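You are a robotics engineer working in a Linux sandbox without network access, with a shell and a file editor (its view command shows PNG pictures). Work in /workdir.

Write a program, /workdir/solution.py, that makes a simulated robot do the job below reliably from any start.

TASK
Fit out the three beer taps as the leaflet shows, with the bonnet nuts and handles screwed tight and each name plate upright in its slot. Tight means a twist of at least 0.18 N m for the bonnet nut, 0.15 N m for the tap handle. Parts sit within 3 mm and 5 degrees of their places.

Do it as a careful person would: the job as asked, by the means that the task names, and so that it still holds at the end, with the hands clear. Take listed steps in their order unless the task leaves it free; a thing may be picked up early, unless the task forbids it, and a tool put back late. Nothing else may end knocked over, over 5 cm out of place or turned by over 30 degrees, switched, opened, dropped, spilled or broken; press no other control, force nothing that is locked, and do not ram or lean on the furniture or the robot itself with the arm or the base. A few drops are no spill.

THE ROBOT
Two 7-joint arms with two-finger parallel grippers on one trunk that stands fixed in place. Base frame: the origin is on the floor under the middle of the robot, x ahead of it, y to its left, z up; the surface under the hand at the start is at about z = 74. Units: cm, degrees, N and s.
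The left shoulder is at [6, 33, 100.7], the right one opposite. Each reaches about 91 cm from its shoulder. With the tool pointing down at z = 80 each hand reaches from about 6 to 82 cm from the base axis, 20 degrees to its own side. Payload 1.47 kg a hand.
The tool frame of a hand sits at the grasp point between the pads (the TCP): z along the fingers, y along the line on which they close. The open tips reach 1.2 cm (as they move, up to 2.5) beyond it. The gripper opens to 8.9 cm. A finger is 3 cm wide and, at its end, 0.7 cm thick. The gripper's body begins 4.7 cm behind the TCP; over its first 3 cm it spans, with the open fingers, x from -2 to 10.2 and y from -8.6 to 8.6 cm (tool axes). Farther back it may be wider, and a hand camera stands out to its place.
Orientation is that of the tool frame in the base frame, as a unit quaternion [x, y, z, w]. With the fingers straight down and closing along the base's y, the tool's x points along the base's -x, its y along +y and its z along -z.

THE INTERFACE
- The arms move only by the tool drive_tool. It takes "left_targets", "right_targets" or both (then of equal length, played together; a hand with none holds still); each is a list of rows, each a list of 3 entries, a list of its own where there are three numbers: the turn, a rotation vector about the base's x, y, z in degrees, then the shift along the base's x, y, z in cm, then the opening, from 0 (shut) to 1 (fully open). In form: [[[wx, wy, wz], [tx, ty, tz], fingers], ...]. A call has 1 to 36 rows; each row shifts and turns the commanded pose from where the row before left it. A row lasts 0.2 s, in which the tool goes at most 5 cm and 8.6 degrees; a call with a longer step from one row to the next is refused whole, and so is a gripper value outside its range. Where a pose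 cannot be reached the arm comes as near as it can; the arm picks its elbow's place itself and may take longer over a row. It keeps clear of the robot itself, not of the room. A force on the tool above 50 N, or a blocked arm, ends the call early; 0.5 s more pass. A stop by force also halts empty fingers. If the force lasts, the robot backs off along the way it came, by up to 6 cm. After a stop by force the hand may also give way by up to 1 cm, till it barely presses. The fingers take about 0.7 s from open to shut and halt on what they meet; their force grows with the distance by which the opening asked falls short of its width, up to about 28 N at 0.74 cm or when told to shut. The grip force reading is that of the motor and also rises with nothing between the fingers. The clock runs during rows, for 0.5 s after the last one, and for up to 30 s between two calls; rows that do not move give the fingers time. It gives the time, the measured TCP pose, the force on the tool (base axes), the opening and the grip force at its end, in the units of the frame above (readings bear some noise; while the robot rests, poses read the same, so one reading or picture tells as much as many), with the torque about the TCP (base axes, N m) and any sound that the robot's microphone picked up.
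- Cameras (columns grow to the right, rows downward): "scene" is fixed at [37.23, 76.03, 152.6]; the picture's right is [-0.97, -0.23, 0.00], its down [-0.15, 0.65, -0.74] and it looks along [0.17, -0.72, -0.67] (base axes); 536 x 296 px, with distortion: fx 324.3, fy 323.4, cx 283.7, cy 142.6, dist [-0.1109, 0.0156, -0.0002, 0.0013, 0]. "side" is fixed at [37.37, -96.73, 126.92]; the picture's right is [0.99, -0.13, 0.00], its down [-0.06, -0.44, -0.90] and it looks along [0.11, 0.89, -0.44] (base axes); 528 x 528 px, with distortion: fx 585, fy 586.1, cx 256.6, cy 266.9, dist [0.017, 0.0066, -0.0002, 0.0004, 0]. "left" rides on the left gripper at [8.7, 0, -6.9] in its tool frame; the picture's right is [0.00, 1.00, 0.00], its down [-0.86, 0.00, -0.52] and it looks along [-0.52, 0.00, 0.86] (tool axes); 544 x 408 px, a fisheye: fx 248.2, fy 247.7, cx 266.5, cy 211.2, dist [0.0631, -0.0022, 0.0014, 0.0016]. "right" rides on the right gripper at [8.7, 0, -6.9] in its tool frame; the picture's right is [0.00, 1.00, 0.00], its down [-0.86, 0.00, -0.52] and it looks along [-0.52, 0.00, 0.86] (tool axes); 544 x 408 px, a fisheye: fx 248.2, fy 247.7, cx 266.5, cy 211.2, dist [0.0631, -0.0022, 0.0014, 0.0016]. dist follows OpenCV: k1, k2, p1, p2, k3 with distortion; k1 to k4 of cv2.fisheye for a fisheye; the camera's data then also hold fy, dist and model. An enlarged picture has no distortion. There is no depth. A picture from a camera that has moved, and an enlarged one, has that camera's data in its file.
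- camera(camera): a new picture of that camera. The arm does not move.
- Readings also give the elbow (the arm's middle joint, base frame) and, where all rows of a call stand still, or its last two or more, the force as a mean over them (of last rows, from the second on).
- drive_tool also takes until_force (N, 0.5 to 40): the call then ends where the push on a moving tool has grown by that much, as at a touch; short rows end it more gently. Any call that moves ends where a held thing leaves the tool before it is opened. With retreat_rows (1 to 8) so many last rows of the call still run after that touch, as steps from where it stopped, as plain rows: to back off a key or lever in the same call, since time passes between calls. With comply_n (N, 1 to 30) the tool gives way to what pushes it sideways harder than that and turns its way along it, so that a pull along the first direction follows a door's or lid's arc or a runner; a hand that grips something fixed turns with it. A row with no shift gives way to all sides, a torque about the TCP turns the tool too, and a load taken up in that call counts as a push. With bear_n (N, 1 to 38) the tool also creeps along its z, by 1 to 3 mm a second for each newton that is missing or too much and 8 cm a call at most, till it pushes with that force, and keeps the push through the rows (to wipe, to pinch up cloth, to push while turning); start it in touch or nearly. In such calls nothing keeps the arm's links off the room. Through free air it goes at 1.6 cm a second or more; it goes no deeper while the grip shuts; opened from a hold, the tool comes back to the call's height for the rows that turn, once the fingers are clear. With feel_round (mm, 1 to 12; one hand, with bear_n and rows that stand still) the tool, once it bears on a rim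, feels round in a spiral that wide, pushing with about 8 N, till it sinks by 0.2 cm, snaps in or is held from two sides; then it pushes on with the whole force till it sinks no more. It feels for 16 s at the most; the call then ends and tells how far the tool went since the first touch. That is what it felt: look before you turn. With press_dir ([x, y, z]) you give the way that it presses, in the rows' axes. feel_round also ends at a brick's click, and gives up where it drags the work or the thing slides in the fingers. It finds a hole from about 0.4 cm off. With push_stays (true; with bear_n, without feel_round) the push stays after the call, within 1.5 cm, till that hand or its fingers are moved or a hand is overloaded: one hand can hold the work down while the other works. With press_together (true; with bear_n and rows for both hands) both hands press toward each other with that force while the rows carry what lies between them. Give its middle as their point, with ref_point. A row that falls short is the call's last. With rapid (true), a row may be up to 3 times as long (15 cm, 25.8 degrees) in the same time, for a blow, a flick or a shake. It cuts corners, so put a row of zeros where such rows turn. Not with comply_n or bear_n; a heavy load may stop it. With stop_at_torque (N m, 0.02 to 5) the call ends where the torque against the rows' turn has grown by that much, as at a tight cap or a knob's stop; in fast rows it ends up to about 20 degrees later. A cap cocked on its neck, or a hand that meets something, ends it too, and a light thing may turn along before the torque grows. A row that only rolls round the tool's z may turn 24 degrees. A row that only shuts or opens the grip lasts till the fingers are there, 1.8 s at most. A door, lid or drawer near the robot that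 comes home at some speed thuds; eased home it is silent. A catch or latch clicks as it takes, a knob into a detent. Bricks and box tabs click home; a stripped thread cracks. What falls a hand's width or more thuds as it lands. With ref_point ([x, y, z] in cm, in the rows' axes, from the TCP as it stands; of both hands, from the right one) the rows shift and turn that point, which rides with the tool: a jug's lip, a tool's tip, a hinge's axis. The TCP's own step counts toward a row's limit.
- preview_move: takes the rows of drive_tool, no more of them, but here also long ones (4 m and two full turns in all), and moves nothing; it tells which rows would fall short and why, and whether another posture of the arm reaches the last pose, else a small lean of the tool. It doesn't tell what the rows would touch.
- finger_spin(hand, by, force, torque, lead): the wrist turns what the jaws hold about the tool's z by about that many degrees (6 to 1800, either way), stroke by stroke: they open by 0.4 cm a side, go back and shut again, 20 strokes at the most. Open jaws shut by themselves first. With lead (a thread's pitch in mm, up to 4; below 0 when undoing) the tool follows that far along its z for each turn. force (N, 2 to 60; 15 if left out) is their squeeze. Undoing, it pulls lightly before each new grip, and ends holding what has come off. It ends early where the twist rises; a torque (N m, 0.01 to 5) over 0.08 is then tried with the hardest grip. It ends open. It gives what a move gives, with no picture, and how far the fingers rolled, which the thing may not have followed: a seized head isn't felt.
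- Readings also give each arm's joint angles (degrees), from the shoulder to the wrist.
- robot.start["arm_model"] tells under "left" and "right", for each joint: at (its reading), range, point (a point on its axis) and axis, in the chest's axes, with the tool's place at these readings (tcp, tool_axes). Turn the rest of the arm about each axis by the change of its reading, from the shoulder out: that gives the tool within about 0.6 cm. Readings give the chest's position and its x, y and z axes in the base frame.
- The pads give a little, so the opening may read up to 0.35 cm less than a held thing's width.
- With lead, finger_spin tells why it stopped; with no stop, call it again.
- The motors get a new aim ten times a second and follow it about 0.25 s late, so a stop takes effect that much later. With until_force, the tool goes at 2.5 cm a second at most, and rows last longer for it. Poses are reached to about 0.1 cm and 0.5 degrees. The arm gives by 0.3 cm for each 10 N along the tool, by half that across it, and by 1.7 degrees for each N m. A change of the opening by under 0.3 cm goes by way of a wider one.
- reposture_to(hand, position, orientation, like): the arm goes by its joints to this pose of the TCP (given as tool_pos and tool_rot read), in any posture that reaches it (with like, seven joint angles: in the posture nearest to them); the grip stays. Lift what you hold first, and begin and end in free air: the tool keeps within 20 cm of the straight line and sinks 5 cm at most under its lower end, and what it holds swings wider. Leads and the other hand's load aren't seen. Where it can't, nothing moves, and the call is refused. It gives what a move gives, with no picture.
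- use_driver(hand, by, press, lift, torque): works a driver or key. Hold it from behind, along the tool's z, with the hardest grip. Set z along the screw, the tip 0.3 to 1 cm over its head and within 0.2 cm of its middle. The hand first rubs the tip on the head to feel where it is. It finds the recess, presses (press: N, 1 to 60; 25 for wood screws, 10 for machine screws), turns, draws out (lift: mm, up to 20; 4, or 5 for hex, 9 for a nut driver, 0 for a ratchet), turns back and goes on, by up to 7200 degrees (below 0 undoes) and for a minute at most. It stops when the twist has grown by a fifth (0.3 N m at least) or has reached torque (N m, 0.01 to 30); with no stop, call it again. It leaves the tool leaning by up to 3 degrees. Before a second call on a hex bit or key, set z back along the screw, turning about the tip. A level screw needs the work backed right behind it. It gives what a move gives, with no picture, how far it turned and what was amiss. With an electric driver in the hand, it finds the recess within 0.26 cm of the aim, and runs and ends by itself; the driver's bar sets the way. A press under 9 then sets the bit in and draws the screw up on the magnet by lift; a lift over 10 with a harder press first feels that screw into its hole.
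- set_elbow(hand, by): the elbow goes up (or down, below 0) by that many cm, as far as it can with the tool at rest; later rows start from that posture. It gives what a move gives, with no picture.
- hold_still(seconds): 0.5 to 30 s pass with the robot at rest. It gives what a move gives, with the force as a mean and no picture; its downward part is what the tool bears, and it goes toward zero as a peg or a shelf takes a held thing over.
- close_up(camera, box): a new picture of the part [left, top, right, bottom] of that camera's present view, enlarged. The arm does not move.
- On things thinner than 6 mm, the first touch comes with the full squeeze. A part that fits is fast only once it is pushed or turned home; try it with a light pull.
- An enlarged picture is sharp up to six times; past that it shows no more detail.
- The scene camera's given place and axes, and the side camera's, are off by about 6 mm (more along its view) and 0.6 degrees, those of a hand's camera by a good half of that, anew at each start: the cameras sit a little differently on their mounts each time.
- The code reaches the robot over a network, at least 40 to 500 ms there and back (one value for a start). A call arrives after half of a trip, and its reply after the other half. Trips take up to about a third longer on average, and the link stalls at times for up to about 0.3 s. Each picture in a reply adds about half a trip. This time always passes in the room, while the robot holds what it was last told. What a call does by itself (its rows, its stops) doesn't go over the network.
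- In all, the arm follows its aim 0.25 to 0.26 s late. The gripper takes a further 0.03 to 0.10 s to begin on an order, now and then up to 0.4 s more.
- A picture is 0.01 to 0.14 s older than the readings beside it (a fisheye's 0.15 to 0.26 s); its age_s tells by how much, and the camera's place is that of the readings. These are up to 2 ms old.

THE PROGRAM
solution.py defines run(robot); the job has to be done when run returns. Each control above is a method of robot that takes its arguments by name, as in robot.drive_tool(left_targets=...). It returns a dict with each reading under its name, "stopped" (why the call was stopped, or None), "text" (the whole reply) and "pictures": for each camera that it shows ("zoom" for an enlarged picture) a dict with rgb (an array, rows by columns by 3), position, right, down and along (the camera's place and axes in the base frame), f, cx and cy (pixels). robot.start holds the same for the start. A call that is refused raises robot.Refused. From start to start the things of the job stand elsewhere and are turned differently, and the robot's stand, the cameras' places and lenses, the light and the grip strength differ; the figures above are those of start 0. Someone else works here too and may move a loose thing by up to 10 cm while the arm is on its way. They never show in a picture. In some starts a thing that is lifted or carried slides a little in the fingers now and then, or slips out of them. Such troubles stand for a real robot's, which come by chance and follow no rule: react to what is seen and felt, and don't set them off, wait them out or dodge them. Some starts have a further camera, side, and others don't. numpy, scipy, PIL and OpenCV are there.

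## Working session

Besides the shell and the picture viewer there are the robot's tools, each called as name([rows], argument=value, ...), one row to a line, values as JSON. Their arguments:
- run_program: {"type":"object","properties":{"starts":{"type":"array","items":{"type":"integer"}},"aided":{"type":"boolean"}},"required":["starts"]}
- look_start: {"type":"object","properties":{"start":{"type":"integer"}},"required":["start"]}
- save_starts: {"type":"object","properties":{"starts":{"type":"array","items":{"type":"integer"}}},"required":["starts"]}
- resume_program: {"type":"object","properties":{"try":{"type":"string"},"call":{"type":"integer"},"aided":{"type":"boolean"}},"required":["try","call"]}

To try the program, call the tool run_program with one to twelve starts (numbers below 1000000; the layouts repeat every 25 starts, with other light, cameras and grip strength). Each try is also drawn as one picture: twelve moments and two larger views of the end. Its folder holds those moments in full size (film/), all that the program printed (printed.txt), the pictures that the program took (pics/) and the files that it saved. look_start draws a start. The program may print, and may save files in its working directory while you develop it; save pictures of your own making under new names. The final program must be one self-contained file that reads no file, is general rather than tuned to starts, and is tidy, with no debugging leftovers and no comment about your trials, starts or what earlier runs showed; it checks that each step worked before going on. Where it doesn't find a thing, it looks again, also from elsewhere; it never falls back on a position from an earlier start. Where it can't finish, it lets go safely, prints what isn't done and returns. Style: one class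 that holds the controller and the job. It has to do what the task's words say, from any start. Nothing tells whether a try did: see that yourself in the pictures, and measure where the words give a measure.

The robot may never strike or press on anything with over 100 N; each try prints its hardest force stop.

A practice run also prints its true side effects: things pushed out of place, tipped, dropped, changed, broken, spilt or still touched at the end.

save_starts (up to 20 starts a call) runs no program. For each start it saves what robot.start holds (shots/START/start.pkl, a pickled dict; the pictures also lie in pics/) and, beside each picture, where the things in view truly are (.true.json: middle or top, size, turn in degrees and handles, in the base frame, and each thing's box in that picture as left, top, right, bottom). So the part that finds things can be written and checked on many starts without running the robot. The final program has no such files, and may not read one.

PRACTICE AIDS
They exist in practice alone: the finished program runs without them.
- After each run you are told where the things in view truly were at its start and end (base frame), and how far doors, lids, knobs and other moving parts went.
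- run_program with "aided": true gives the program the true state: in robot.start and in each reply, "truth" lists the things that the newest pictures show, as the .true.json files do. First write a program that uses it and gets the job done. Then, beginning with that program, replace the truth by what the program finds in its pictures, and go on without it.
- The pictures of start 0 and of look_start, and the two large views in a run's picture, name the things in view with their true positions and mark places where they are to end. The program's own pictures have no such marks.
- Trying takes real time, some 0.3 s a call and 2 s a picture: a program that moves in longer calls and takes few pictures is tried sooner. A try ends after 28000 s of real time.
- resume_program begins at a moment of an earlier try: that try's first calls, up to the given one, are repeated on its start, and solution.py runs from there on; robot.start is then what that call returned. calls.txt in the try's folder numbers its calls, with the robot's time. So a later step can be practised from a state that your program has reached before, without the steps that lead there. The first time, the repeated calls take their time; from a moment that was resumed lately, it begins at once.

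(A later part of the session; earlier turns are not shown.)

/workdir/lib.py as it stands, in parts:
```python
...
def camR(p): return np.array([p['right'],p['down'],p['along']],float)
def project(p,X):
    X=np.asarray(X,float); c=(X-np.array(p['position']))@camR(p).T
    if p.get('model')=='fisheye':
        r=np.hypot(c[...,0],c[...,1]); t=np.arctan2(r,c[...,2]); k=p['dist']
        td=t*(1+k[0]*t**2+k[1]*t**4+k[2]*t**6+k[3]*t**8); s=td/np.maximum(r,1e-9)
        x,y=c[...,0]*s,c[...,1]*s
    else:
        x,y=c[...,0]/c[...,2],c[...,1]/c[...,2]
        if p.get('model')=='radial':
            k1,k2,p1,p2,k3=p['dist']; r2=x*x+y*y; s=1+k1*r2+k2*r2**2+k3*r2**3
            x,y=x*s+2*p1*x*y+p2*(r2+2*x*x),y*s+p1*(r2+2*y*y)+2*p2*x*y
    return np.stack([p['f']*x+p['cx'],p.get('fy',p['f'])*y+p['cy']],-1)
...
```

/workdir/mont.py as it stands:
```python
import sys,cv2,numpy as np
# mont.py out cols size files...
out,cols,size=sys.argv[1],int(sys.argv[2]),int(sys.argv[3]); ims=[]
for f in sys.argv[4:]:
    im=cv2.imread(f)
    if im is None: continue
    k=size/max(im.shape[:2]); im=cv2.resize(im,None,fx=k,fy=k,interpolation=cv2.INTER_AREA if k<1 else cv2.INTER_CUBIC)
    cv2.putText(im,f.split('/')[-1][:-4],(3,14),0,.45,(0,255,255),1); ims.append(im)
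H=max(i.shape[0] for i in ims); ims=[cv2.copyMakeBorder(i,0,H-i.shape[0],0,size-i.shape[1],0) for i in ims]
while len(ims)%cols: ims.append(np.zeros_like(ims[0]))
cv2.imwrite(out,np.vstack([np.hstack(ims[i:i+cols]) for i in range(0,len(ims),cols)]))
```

run_program(starts=[0], aided=true)

```text
start 0: the program ran to its end; ended at 39 s after 36 calls; force stops 0; side effects: none; picture: runs/008_start0/film.png
truly, at the start (base frame, cm): slotted oak rail middle [43.5, 1.9, 74.8], turned -89.0 degrees; ball washer middle [53.8, -11.1, 74.4], turned -88.0 degrees; lever collar middle [52.8, 6.4, 74.5], turned -14.0 degrees; name plate middle [67.0, -36.0, 77.6], turned -90.0 degrees; ball washer middle [50.5, 1.0, 74.4], turned -127.0 degrees; lever collar middle [65.6, 23.2, 74.5], turned -19.0 degrees; name plate middle [57.0, -26.0, 77.6], turned -90.0 degrees; ball washer middle [55.6, 20.5, 74.4], turned 121.0 degrees; lever collar middle [35.4, 13.1, 74.5], turned -86.0 degrees; name plate middle [62.0, -31.0, 77.6], turned -90.0 degrees; bonnet nut middle [36.6, 3.0, 75.0], turned 18.0 degrees; tap handle middle [65.6, 37.0, 79.6], turned 131.0 degrees; bonnet nut middle [48.7, -20.5, 75.0], turned 22.0 degrees; tap handle middle [67.8, 31.1, 79.6], turned -98.0 degrees; bonnet nut middle [62.5, -48.8, 75.0], turned 9.0 degrees; tap handle middle [49.9, 29.8, 78.7], turned 33.0 degrees
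truly, at the end (base frame, cm): slotted oak rail middle [43.5, 1.9, 74.8], turned -89.0 degrees; ball washer middle [53.8, -11.1, 74.4], turned -88.0 degrees; lever collar middle [52.8, 6.4, 74.5], turned -14.0 degrees; name plate middle [67.0, -36.0, 77.6], turned -90.0 degrees; ball washer middle [50.5, 1.0, 74.4], turned -127.0 degrees; lever collar middle [65.6, 23.2, 74.5], turned -19.0 degrees; name plate middle [57.0, -26.0, 77.6], turned -90.0 degrees; ball washer middle [55.6, 20.5, 74.4], turned 121.0 degrees; lever collar middle [35.4, 13.1, 74.5], turned -86.0 degrees; name plate middle [62.0, -31.0, 77.6], turned -90.0 degrees; bonnet nut middle [36.6, 3.0, 75.0], turned 18.0 degrees; tap handle middle [65.6, 37.0, 79.6], turned 131.0 degrees; bonnet nut middle [48.7, -20.5, 75.0], turned 22.0 degrees; tap handle middle [67.8, 31.1, 79.6], turned -98.0 degrees; bonnet nut middle [62.5, -48.8, 75.0], turned 9.0 degrees; tap handle middle [49.9, 29.8, 78.7], turned 33.0 degrees
 t 6.0 [62.04, 16.0, 95.99] [-0.257, 0.966, 0.0, 0.002] F [0.8, 0.8, -0.4] T [-0.02, 0.04, -0.01] op 8.88 0.0 J [35.7, 24.3, -23.4, 88.2, 10.0, 69.4, -139.6] None
 t 11.4 [57.88, 12.05, 95.98] [0.866, -0.499, 0.002, 0.002] F [-0.8, 0.1, -1.0] T [0.01, -0.03, -0.03] op 8.88 0.0 J [53.7, 21.2, -37.7, 95.5, 14.1, 67.9, -47.2] None
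 t 16.9 [46.07, 13.95, 89.97] [-0.26, 0.966, 0.0, 0.0] F [0.2, 0.4, -0.3] T [0.01, 0.02, 0.02] op 8.88 0.0 J [52.2, -0.2, -26.8, 128.9, -0.1, 51.2, -124.4] None
 t 22.5 [42.96, 6.02, 85.99] [-0.706, 0.708, -0.001, -0.001] F [-0.4, 0.5, 0.2] T [0.0, -0.01, -0.03] op 8.88 0.0 J [63.4, 6.9, -27.7, 128.6, 4.6, 45.3, -57.5] None
 t 27.3 [38.02, -4.88, 99.97] [-0.706, 0.708, 0.001, 0.001] F [-1.6, 0.6, -0.3] T [0.0, 0.01, -0.01] op 8.88 0.1 J [69.2, 4.2, -20.0, 106.8, 1.4, 69.4, -41.4] None
 t 28.2 [38.02, -4.88, 99.97] [-0.706, 0.708, 0.001, 0.001] F [0.2, 0.0, -0.3] T [0.02, -0.01, 0.0] op 8.88 0.0 J [69.2, 4.2, -20.0, 106.8, 1.4, 69.4, -41.4] None
 t 29.9 [38.02, -4.88, 99.97] [-0.706, 0.708, 0.001, 0.001] F [-0.8, 0.2, -0.4] T [0.03, 0.01, 0.01] op 4.42 0.0 J [69.2, 4.2, -20.0, 106.8, 1.4, 69.4, -41.4] None
 t 31.5 [38.02, -4.88, 99.97] [-0.706, 0.708, 0.001, 0.001] F [0.2, 0.0, 0.7] T [0.01, 0.01, 0.02] op 1.86 0.1 J [69.2, 4.2, -20.0, 106.8, 1.4, 69.4, -41.4] None
 t 33.0 [38.02, -4.88, 99.97] [-0.706, 0.708, 0.001, 0.001] F [0.7, -0.4, -0.6] T [0.01, -0.01, 0.0] op 0.0 20.5 J [69.2, 4.2, -20.0, 106.8, 1.4, 69.4, -41.4] None
 t 38.5 [38.07, -5.08, 100.0] [-0.002, 1.0, -0.001, 0.002] F [-0.5, 0.8, 0.1] T [0.0, -0.03, 0.04] op 0.0 20.7 J [63.4, 4.3, -13.9, 106.6, 1.0, 69.1, -130.6] None
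```

```bash
cd /workdir; d=$(ls -d runs/*_start0|tail -1); cat $d/printed.txt; python3 mont.py pics/m.png 4 420 $d/tapside.png $d/[abc]_*.png $d/closed.png $d/gside.png;  python3 mont.py pics/m2.png 2 528 $d/g1.png $d/g0.5.png $d/g0.2.png $d/g0.png
```

```text
 t 6.0 [62.04, 16.0, 95.99] [-0.257, 0.966, 0.0, 0.002] F [0.8, 0.8, -0.4] T [-0.02, 0.04, -0.01] op 8.88 0.0 J [35.7, 24.3, -23.4, 88.2, 10.0, 69.4, -139.6] None
 t 11.4 [57.88, 12.05, 95.98] [0.866, -0.499, 0.002, 0.002] F [-0.8, 0.1, -1.0] T [0.01, -0.03, -0.03] op 8.88 0.0 J [53.7, 21.2, -37.7, 95.5, 14.1, 67.9, -47.2] None
 t 16.9 [46.07, 13.95, 89.97] [-0.26, 0.966, 0.0, 0.0] F [0.2, 0.4, -0.3] T [0.01, 0.02, 0.02] op 8.88 0.0 J [52.2, -0.2, -26.8, 128.9, -0.1, 51.2, -124.4] None
 t 22.5 [42.96, 6.02, 85.99] [-0.706, 0.708, -0.001, -0.001] F [-0.4, 0.5, 0.2] T [0.0, -0.01, -0.03] op 8.88 0.0 J [63.4, 6.9, -27.7, 128.6, 4.6, 45.3, -57.5] None
 t 27.3 [38.02, -4.88, 99.97] [-0.706, 0.708, 0.001, 0.001] F [-1.6, 0.6, -0.3] T [0.0, 0.01, -0.01] op 8.88 0.1 J [69.2, 4.2, -20.0, 106.8, 1.4, 69.4, -41.4] None
 t 28.2 [38.02, -4.88, 99.97] [-0.706, 0.708, 0.001, 0.001] F [0.2, 0.0, -0.3] T [0.02, -0.01, 0.0] op 8.88 0.0 J [69.2, 4.2, -20.0, 106.8, 1.4, 69.4, -41.4] None
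 t 29.9 [38.02, -4.88, 99.97] [-0.706, 0.708, 0.001, 0.001] F [-0.8, 0.2, -0.4] T [0.03, 0.01, 0.01] op 4.42 0.0 J [69.2, 4.2, -20.0, 106.8, 1.4, 69.4, -41.4] None
 t 31.5 [38.02, -4.88, 99.97] [-0.706, 0.708, 0.001, 0.001] F [0.2, 0.0, 0.7] T [0.01, 0.01, 0.02] op 1.86 0.1 J [69.2, 4.2, -20.0, 106.8, 1.4, 69.4, -41.4] None
 t 33.0 [38.02, -4.88, 99.97] [-0.706, 0.708, 0.001, 0.001] F [0.7, -0.4, -0.6] T [0.01, -0.01, 0.0] op 0.0 20.5 J [69.2, 4.2, -20.0, 106.8, 1.4, 69.4, -41.4] None
 t 38.5 [38.07, -5.08, 100.0] [-0.002, 1.0, -0.001, 0.002] F [-0.5, 0.8, 0.1] T [0.0, -0.03, 0.04] op 0.0 20.7 J [63.4, 4.3, -13.9, 106.6, 1.0, 69.1, -130.6] None
```

View /workdir/pics/m.png

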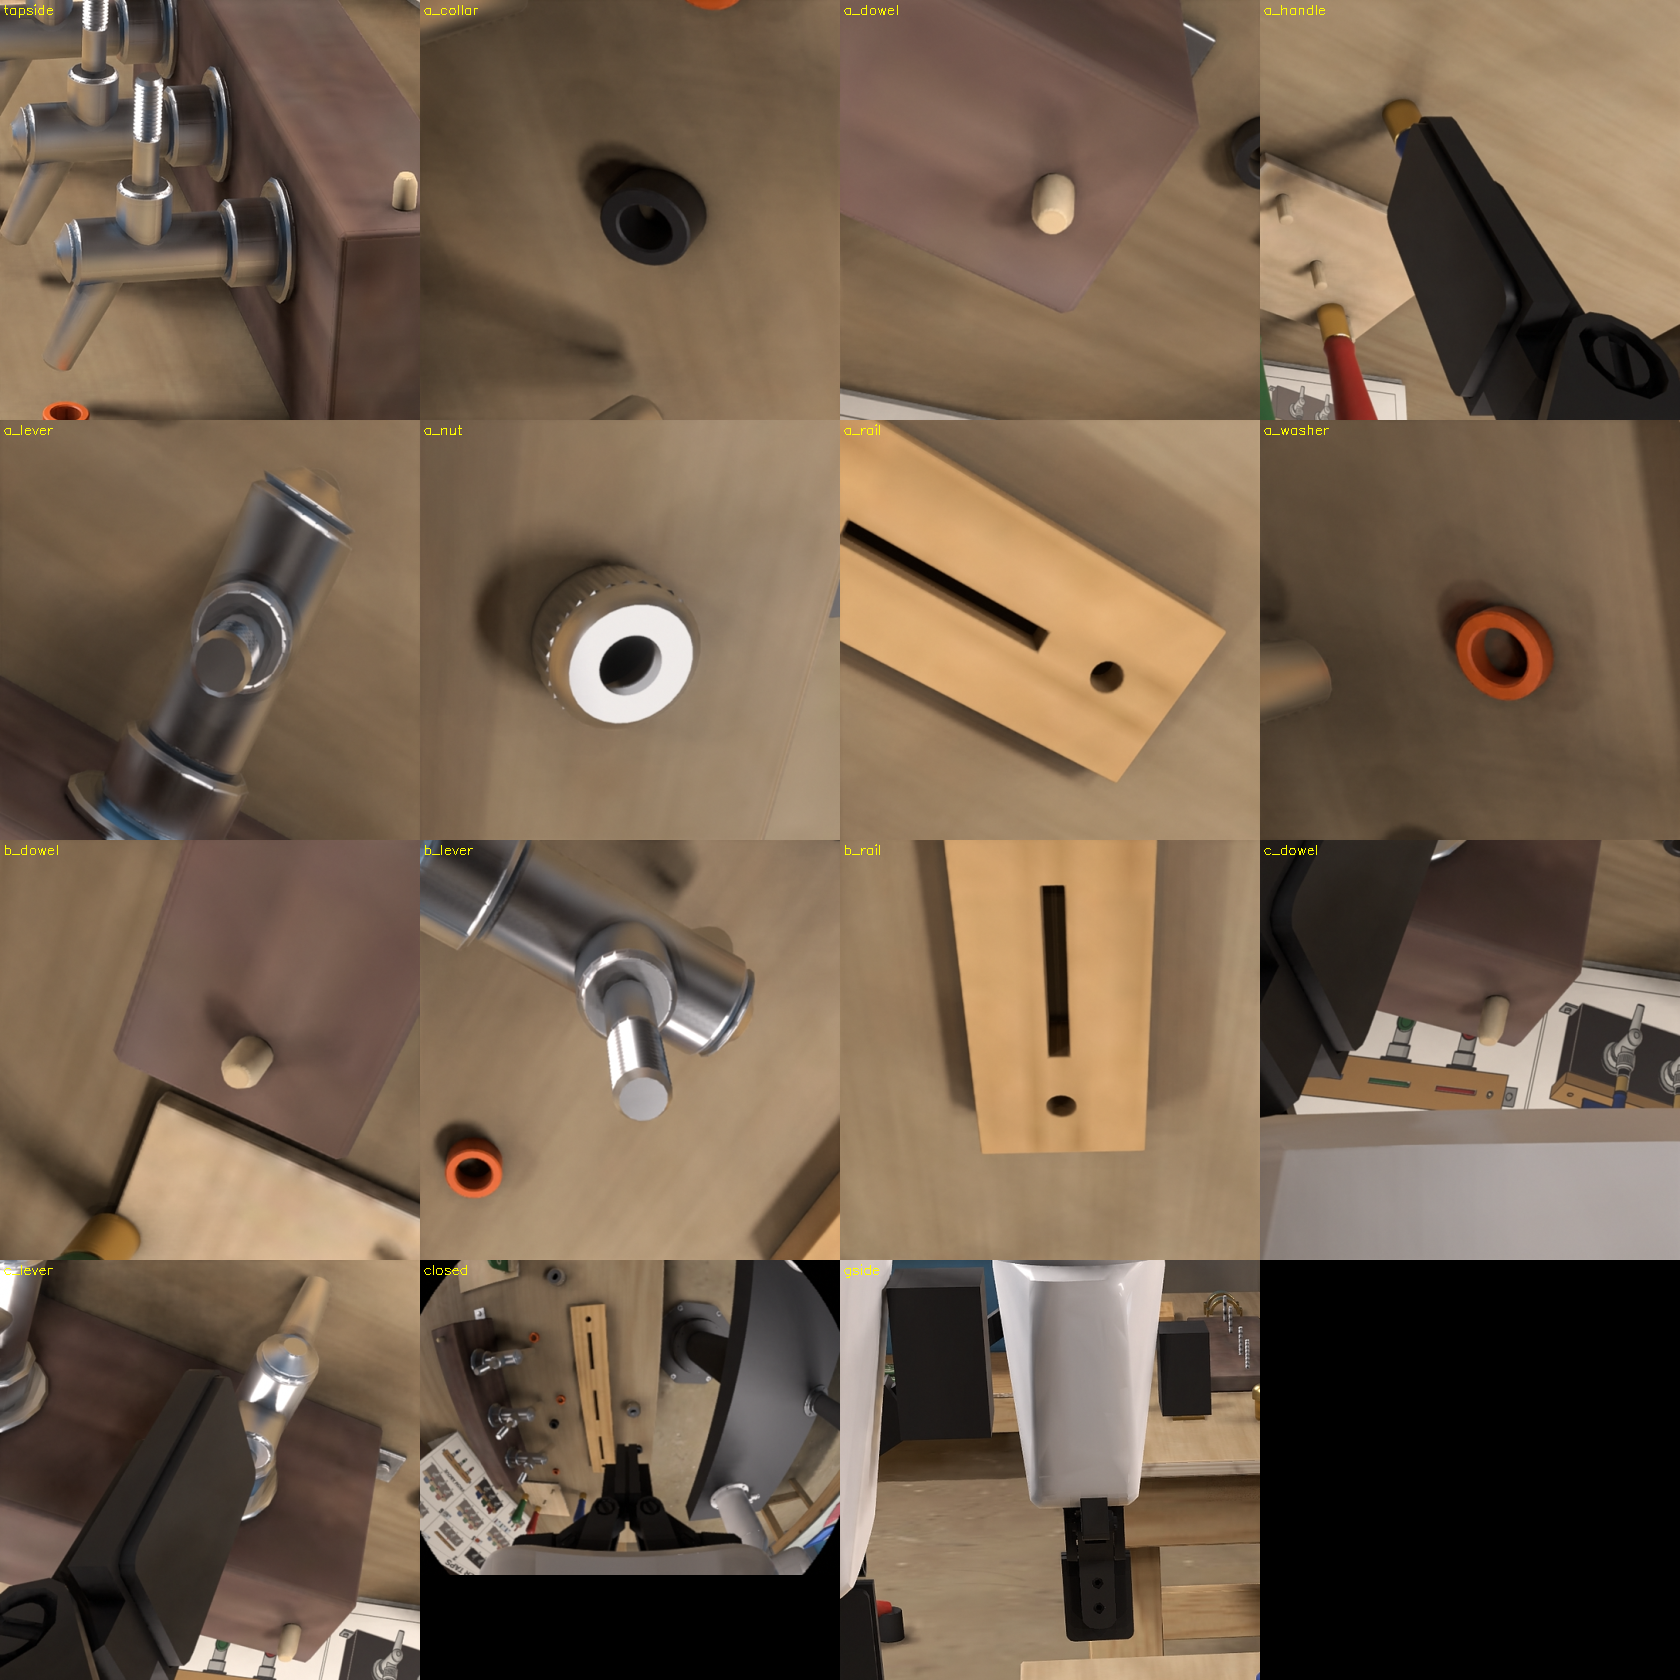

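View /workdir/pics/m2.png

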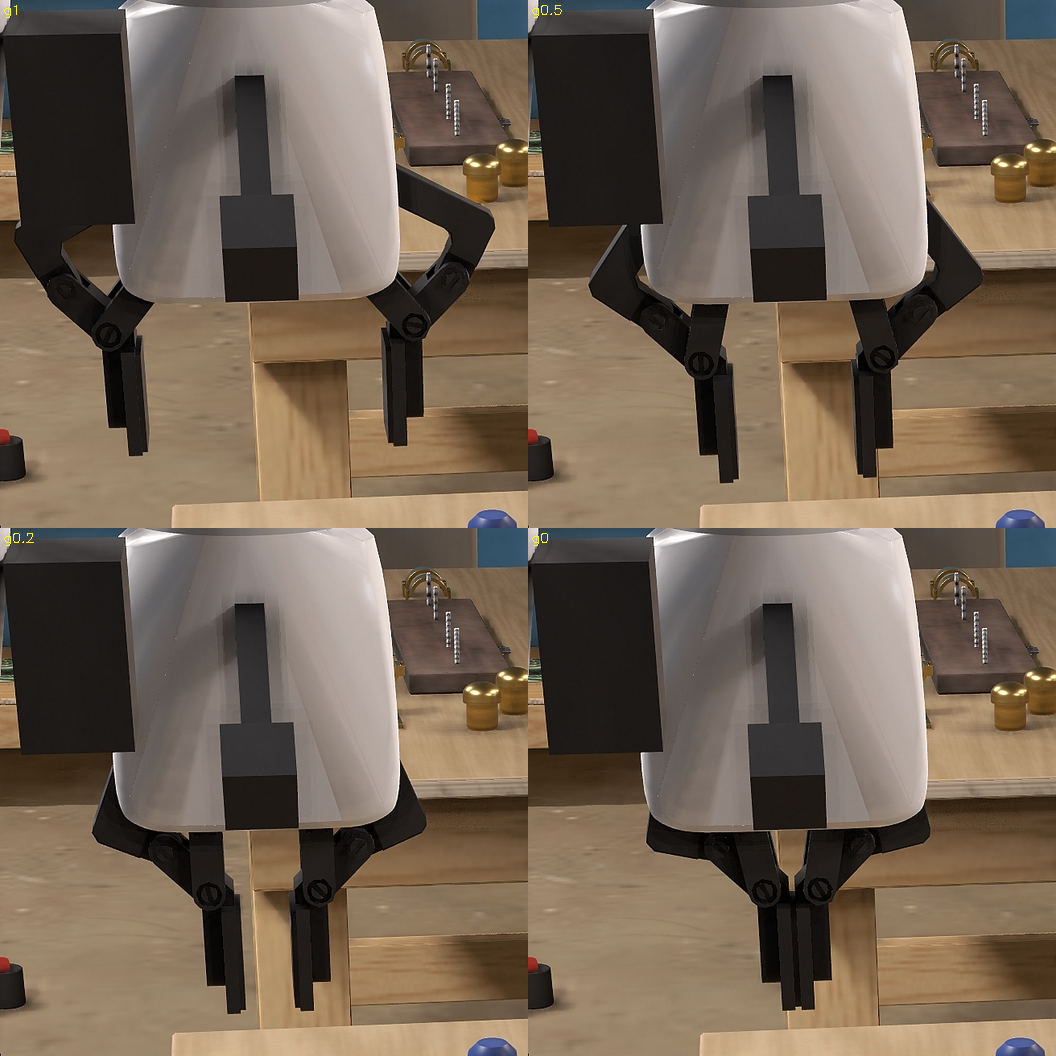

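```bash
cd /workdir; cat > fit.py <<'E'
from lib import *
from scipy.optimize import least_squares
from scipy.ndimage import map_coordinates, gaussian_filter1d
def corrected(p,c):
    q=dict(p); R=camR(p); q['position']=np.array(p['position'])+np.asarray(c[:3])@R
    R2=Rot.from_rotvec(np.radians(c[3:6])).as_matrix().T@R
    q['right'],q['down'],q['along']=R2; return q
def circle(c,r,n=40):
    a=np.arange(n)*2*np.pi/n; o=np.stack([np.cos(a),np.sin(a),0*a],1)
    return np.asarray(c)+r*o,np.stack([-o[:,1],o[:,0],0*a],1)
def seg(a,b,n):
    a,b=np.array(a,float),np.array(b,float); t=(np.arange(n)+.5)/n
    return a+t[:,None]*(b-a),np.tile((b-a)/np.linalg.norm(b-a),(n,1))
def rect(c,hx,hy,nx,ny):
    q=[np.array(c)+[sx*hx,sy*hy,0] for sx,sy in((1,-1),(1,1),(-1,1),(-1,-1))]
    s=[seg(q[i],q[(i+1)%4],ny if i%2==0 else nx) for i in range(4)]
    return np.vstack([a for a,b in s]),np.vstack([b for a,b in s])
def place(cur,x,y,yaw):
    R=Rot.from_euler('z',yaw,degrees=True); return R.apply(cur[0])+[x,y,0],R.apply(cur[1])
def edges(p,P,T,reach,sign=0):
    uv=project(p,P); t=project(p,P+.01*T)-uv; t/=np.linalg.norm(t,axis=1,keepdims=True)+1e-12
    n=np.stack([-t[:,1],t[:,0]],1)   # outward for ccw curves seen from above
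    s=np.arange(-reach-2,reach+2.01,.5)
    im=p['rgb'].astype(np.float32)
    g=(uv[:,None,None]+s[None,:,None,None]*n[:,None,None]+np.array([-1.5,0,1.5])[None,None,:,None]*t[:,None,None]).astype(np.float32)
    prof=cv2.remap(im,g[...,0].reshape(len(P),-1),g[...,1].reshape(len(P),-1),cv2.INTER_CUBIC).reshape(len(P),len(s),3,3).mean(2)
    d=gaussian_filter1d(prof,1.5,axis=1,order=1)*2
    m=np.linalg.norm(d,axis=2)/np.sqrt(3) if sign==0 else np.maximum(sign*d.mean(2),0)
    m2=m*np.exp(-.5*(s/reach)**2); m2[:,:4]=0; m2[:,-4:]=0
    pk=(m>=np.roll(m,1,1))&(m>=np.roll(m,-1,1)); i=np.clip(np.argmax(m2*pk,1),1,len(s)-2); k=np.arange(len(P))
    a,b,c=m[k,i-1],m[k,i],m[k,i+1]; off=s[i]+.25*(a-c)/np.minimum(a-2*b+c,-1e-6)
    H,W=im.shape[:2]; ok=(uv[:,0]>reach)&(uv[:,0]<W-reach)&(uv[:,1]>reach)&(uv[:,1]<H-reach)&(b>1.2)&(np.abs(off)<=reach)&((P-p['position'])@p['along']>0)
    return uv+off[:,None]*n,n,ok*np.minimum(b/6,1)
def run_fit(g,free,views,model,reaches,prior={}):
    names=list(free)
    for reach in reaches:
        obs=[]
        for vn,p in views.items():
            q=corrected(p,[g[f'c{i}'] for i in range(6)])
            obs.append({k:edges(q,P,T,max(2,reach*p['f']/1000),sg) for k,(P,T,sg) in model(g,vn,q).items()})
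        def res(x,split=False):
            h=dict(g); h.update(zip(names,x)); out={}
            for (vn,p),o in zip(views.items(),obs):
                q=corrected(p,[h[f'c{i}'] for i in range(6)])
                for k,(P,T,sg) in model(h,vn,q).items():
                    uv,n,w=o[k]; out[vn,k]=(np.nan_to_num(((project(q,P)-uv)*n).sum(1))*w,w)
            if split: return out
            return np.concatenate([v[0] for v in out.values()]+[[(h[k]-m)/s*.1 for k,(m,s) in prior.items()]])
        r=least_squares(res,[g[k] for k in names],loss='cauchy',f_scale=max(.5,reach/10),max_nfev=12)
        g.update(zip(names,r.x))
    return g,res(r.x,True)
def draw(g,p,vn,model,k=1):
    q=corrected(p,[g[f'c{i}'] for i in range(6)]); im=cv2.resize(p['rgb'][...,::-1],None,fx=k,fy=k,interpolation=cv2.INTER_CUBIC)
    for P,T,sg in model(g,vn,q).values():
        for u in project(q,P):
            if np.abs(u).max()<5000: cv2.circle(im,tuple(int(v) for v in ((u+.5)*k-.5)*16),12,(0,255,0),-1,cv2.LINE_AA,4)
    return im
E
cat > geo1.py <<'E'
from fit import *
L={e['name']:e['pic'] for r in('007','008') for e in pickle.load(open(f'runs/{r}_start0/log.pkl','rb'))}
g=dict(c0=0,c1=0,c2=0,c3=0,c4=0,c5=0,rx=43.5,ry=1.9,ra=1,rw=2.7,rl=17.4,rz=75.6,hy=15.4,hr=.48,sw=.3,sl=3.1,sp=10,
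  wx=50.55,wy=1,wz=74.8,wo=.8,wi=.55,kx=52.85,ky=6.4,kz=75.1,ko=.9,ki=.53,nx=36.6,ny=3,nz=76,no=1.0,ni=.53)
def model(g,vn,q):
    m={}
    if vn in('w0','w1','w2','w3','w4','w5','a_rail','b_rail'):
        pl=lambda c:place(c,g['rx'],g['ry'],g['ra'])
        m['out']=(*pl(rect([0,0,g['rz']],g['rw'],g['rl'],10,60)),-1)
        for i in(-1,0,1): m[f's{i}']=(*pl(rect([0,i*g['sp'],g['rz']],g['sw'],g['sl'],2,14)),1)
        for i in(-1,1): m[f'h{i}']=(*pl(circle([0,i*g['hy'],g['rz']],g['hr'],16)),1)
    if vn in('z4','z5','z2','z3','a_washer','b_lever','w0','w1','w2','w3','w5'):
        m['wi']=(*circle([g['wx'],g['wy'],g['wz']],g['wi']),1)
        P,T=circle([g['wx'],g['wy'],g['wz']],g['wo']); v=np.array([50.5,1,0])-q['position']; o=circle([0,0,0],1)[0]; k=o@(np.array([50.5,1,0])-L[vn]['position'])>0
        m['wo']=(P[k],T[k],0)
    if vn in('z0','z4','z5','z2','z3','a_collar'):
        m['ki']=(*circle([g['kx'],g['ky'],g['kz']],g['ki']),1)
        P,T=circle([g['kx'],g['ky'],g['kz']],g['ko']); o=circle([0,0,0],1)[0]; k=o@(np.array([52.8,6.4,0])-L[vn]['position'])>0
        m['ko']=(P[k],T[k],0)
    if vn in('a_nut','w2','w3','w5'):
        m['ni']=(*circle([g['nx'],g['ny'],g['nz']],g['ni']),1); m['no']=(*circle([g['nx'],g['ny'],g['nz']],g['no']),-1)
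    return m
views={k:v for k,v in L.items() if model(g,k,v)}
c=[f'c{i}' for i in range(6)]
g,out=run_fit(g,c+['rx','ry','ra','wx','wy','kx','ky','nx','ny'],views,model,[20,12])
g,out=run_fit(g,[k for k in g if k!='rz'],views,model,[10,6,4])
print({k:round(float(v),3) for k,v in g.items()})
for vn in views:
    r=np.concatenate([v[0][v[1]>.5]/v[1][v[1]>.5] for k,v in out.items() if k[0]==vn]); print(vn,len(r),np.median(np.abs(r)).round(2),end='; ')
ims=[draw(g,L[n],n,model) for n in('w0','w3','a_rail','b_rail','a_nut','a_washer','a_collar','z5','z4')]
cv2.imwrite('pics/m.png',np.vstack([np.hstack(ims[i:i+3]) for i in(0,3,6)]))
pickle.dump(g,open('g1.pkl','wb'))
E
time python3 geo1.py
```

```text
{'c0': -0.142, 'c1': -0.015, 'c2': -0.165, 'c3': -0.188, 'c4': 0.274, 'c5': 0.085, 'rx': 43.612, 'ry': 1.878, 'ra': 1.469, 'rw': 2.685, 'rl': 17.387, 'rz': 75.6, 'hy': 15.203, 'hr': 0.456, 'sw': 0.326, 'sl': 3.07, 'sp': 9.998, 'wx': 50.599, 'wy': 0.996, 'wz': 74.781, 'wo': 0.839, 'wi': 0.546, 'kx': 52.957, 'ky': 6.41, 'kz': 75.138, 'ko': 0.926, 'ki': 0.583, 'nx': 36.74, 'ny': 3.013, 'nz': 76.028, 'no': 1.1, 'ni': 0.553}
w0 278 0.44; z0 54 0.46; w1 148 0.17; w2 331 0.12; z2 84 1.21; w3 408 0.2; z3 105 0.23; w4 268 0.15; z4 120 0.42; w5 324 0.08; z5 113 0.25; b_lever 0 nan; a_rail 91 0.34; b_rail 98 0.16; a_nut 80 0.1; a_washer 60 0.39; a_collar 58 0.89; 
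numpy/_core/fromnumeric.py:3860: RuntimeWarning: Mean of empty slice.
  return _methods._mean(a, axis=axis, dtype=dtype,
numpy/_core/_methods.py:144: RuntimeWarning: invalid value encountered in scalar divide
  ret = ret.dtype.type(ret / rcount)

real	0m18.967s
user	0m23.074s
sys	0m0.688s
```

View /workdir/pics/m.png

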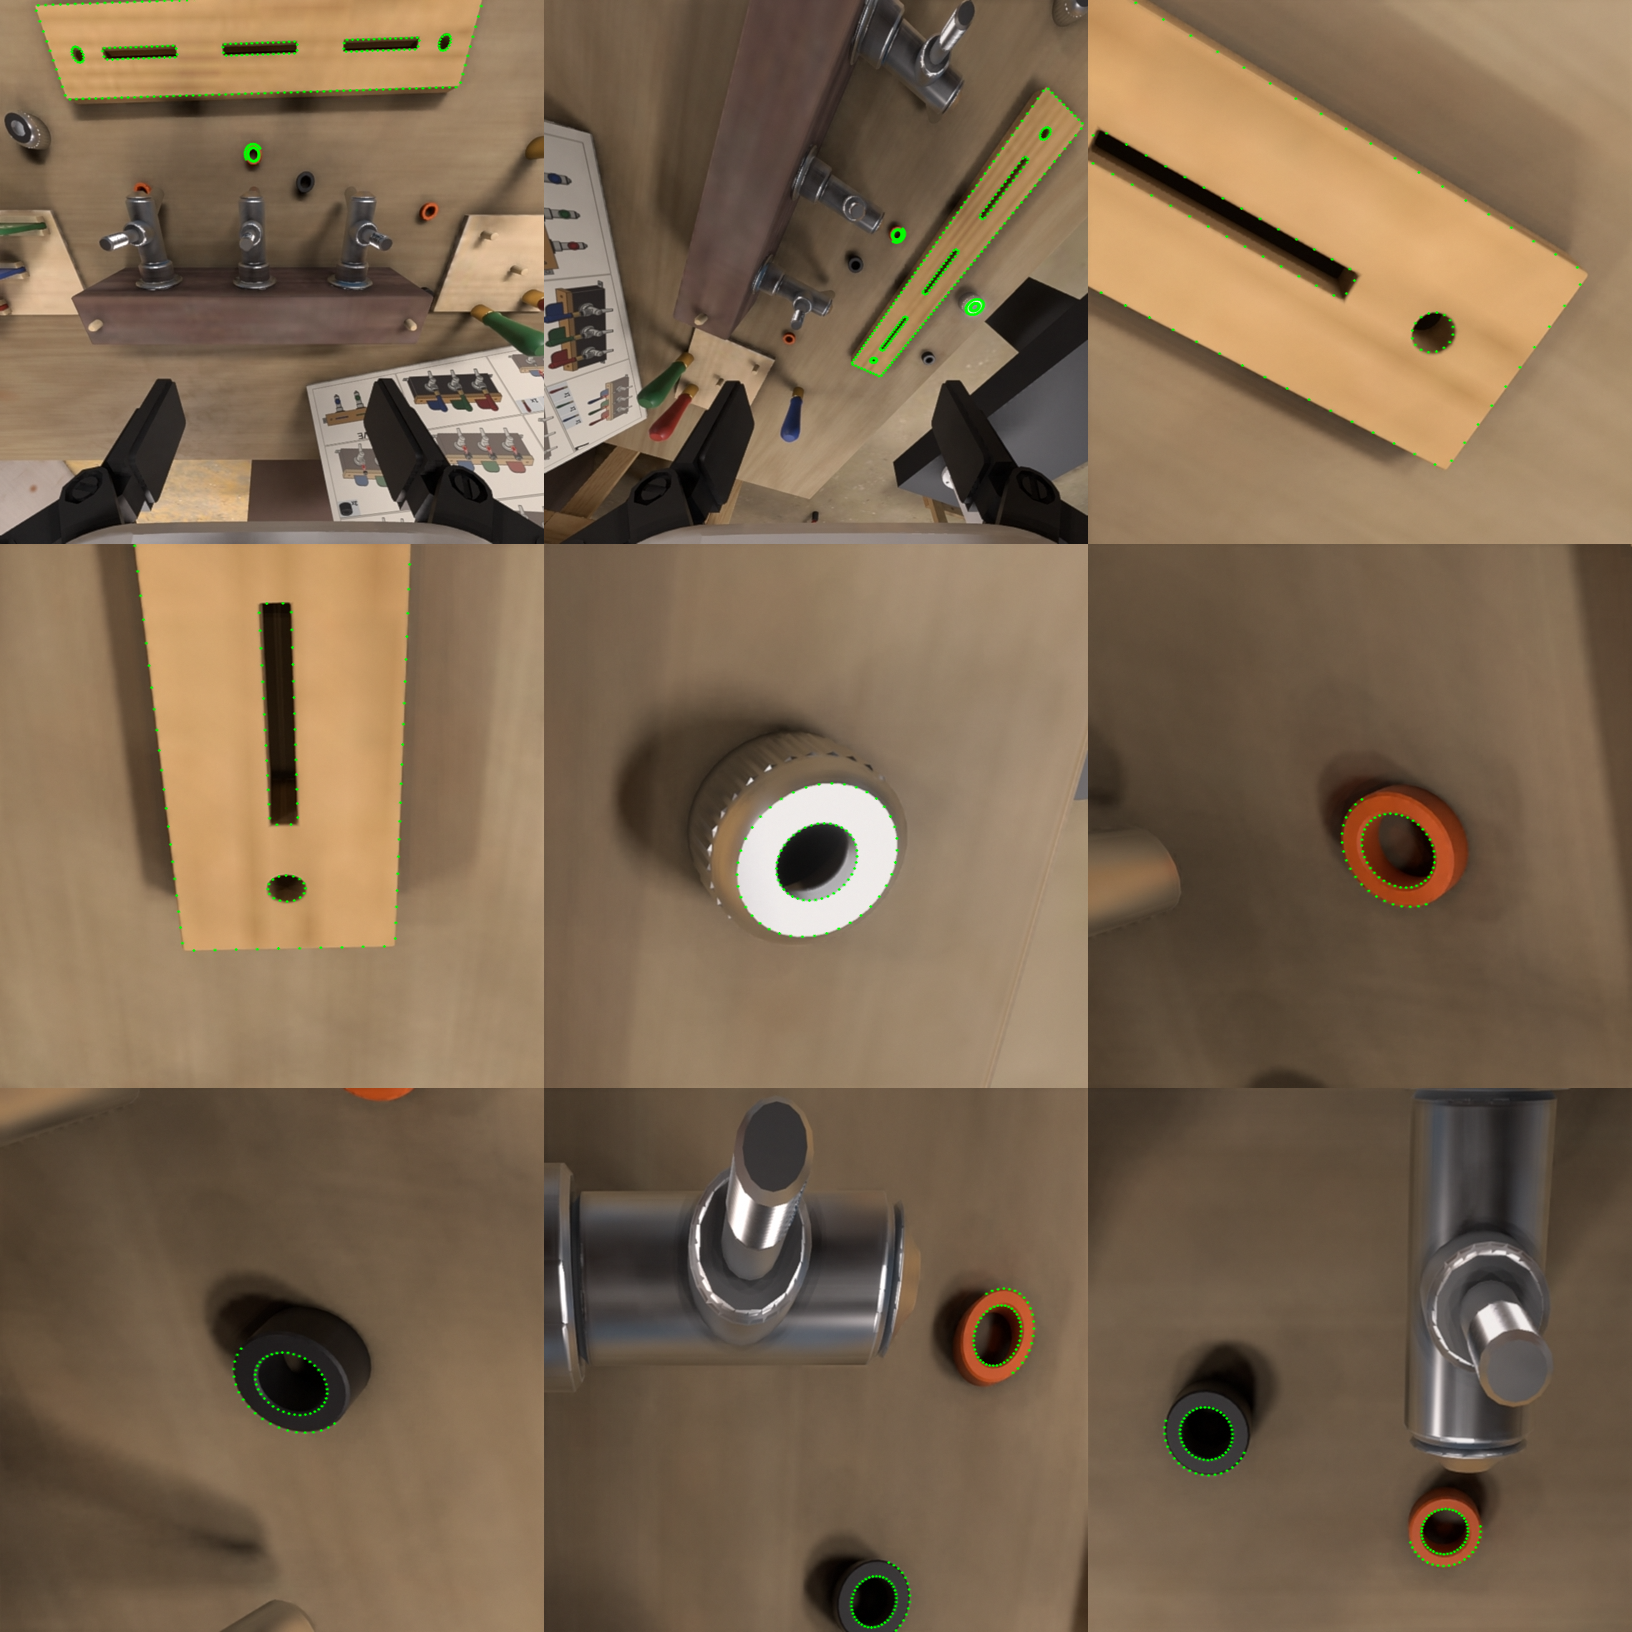

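```bash
cd /workdir; cat >> fit.py <<'E'
def sil(c,r,z0,z1,eye,n=8):
    v=np.array([c[0]-eye[0],c[1]-eye[1]]); d=np.linalg.norm(v); a=np.arctan2(v[1],v[0]); b=np.arccos(-min(r/d,.99))
    out=[]
    for s in(1,-1):
        x,y=c[0]+r*np.cos(a+s*b),c[1]+r*np.sin(a+s*b); out.append(seg([x,y,z1 if s>0 else z0],[x,y,z0 if s>0 else z1],n))
    return np.vstack([o[0] for o in out]),np.vstack([o[1] for o in out])
def arc(c,r,eye,side,n=14,span=75):
    a=np.arctan2(c[1]-eye[1],c[0]-eye[0])+(0 if side>0 else np.pi)+np.radians(np.linspace(-span,span,n)); o=np.stack([np.cos(a),np.sin(a),0*a],1)
    return np.asarray(c)+r*o,np.stack([-o[:,1],o[:,0],0*a],1)
E
cat > geo2.py <<'E'
from fit import *
L={e['name']:e['pic'] for r in('007','008') for e in pickle.load(open(f'runs/{r}_start0/log.pkl','rb'))}
g1=pickle.load(open('g1.pkl','rb'))
g={f'c{i}':g1[f'c{i}'] for i in range(6)}
g.update(bx=64.85,by=1.05,ba=0,bw=2.75,bl=16.5,bz=84,dy=15.2,dr=.4,dz=85,dt=.27,dx=0,lx=-8,lz=86.9,lt=.38,lr=.475,sp=10,oz=82.9,orr=.95)
def model(g,vn,q):
    m={}; pl=lambda c:place(c,g['bx'],g['by'],g['ba']); W=lambda x,y,z:pl((np.array([[x,y,z]]),np.zeros((1,3))))[0][0]; eye=q['position']
    if vn in('w0','w1','w2','w3','w4','w5','a_dowel','b_dowel','c_dowel'):
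        m['out']=(*pl(rect([0,0,g['bz']],g['bw'],g['bl'],20,80)),0)
        for i in(-1,1):
            c=W(g['dx'],i*g['dy'],g['dz'])
            m[f'ds{i}']=(*sil(c,g['dr'],84.1,84.6,eye),-1)
            m[f'dt{i}']=(*arc(c,g['dt'],eye,1,span=50),-1)
            m[f'db{i}']=(*arc([c[0],c[1],g['bz']],g['dr'],eye,-1),-1)
    if vn in('z0','z1','z2','z3','z4','z5','a_lever','b_lever'):
        for i in ((1,) if 'lever' in vn else (0,)):
            c=W(g['lx'],i*g['sp'],g['lz'])
            m[f'lt{i}']=(*circle(c,g['lt']),0)
            if vn in('z1','z5','b_lever'):
                m[f'ls{i}']=(*sil(c,g['lr'],85,86.6,eye),0)
                m[f'os{i}']=(*sil(c,g['orr'],82,82.7,eye),0)
    if vn in('w0','w1','w4'):
        for i in(-1,0,1):
            c=W(g['lx'],i*g['sp'],g['lz']); m[f'lt{i}']=(*circle(c,g['lt'],12),0)
    return m
views={k:v for k,v in L.items() if model(g,k,v)}
g,out=run_fit(g,['bx','by','ba','lz','dz'],views,model,[16,10])
g,out=run_fit(g,[k for k in g if k[0]!='c' and k!='oz'],views,model,[8,6,4])
print({k:round(float(v),3) for k,v in g.items()})
for vn in views:
    r=np.concatenate([v[0][v[1]>.5]/v[1][v[1]>.5] for k,v in out.items() if k[0]==vn]); print(vn,len(r),np.median(np.abs(r)).round(2),end='; ')
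ims=[draw(g,L[n],n,model) for n in('w0','a_dowel','b_dowel','c_dowel','z1','z5','b_lever','a_lever','z4')]
cv2.imwrite('pics/m.png',np.vstack([np.hstack(ims[i:i+3]) for i in(0,3,6)]))
pickle.dump(g,open('g2.pkl','wb'))
E
time python3 geo2.py
```

```text
{'c0': -0.142, 'c1': -0.015, 'c2': -0.165, 'c3': -0.188, 'c4': 0.274, 'c5': 0.085, 'bx': 64.809, 'by': 1.062, 'ba': 0.099, 'bw': 2.677, 'bl': 16.88, 'bz': 83.976, 'dy': 15.208, 'dr': 0.38, 'dz': 85.237, 'dt': 0.213, 'dx': 0.046, 'lx': -7.867, 'lz': 87.031, 'lt': 0.396, 'lr': 0.49, 'sp': 9.984, 'oz': 82.9, 'orr': 0.995}
w0 279 0.5; z0 39 2.01; w1 310 0.27; z1 72 0.21; w2 231 0.37; z2 36 0.87; w3 167 0.25; z3 34 0.92; w4 271 0.5; z4 29 0.72; w5 151 0.33; z5 72 0.36; a_dowel 57 0.78; a_lever 37 1.63; b_dowel 84 0.26; b_lever 72 0.29; c_dowel 30 1.09; 
real	0m10.364s
user	0m13.149s
sys	0m0.273s
```

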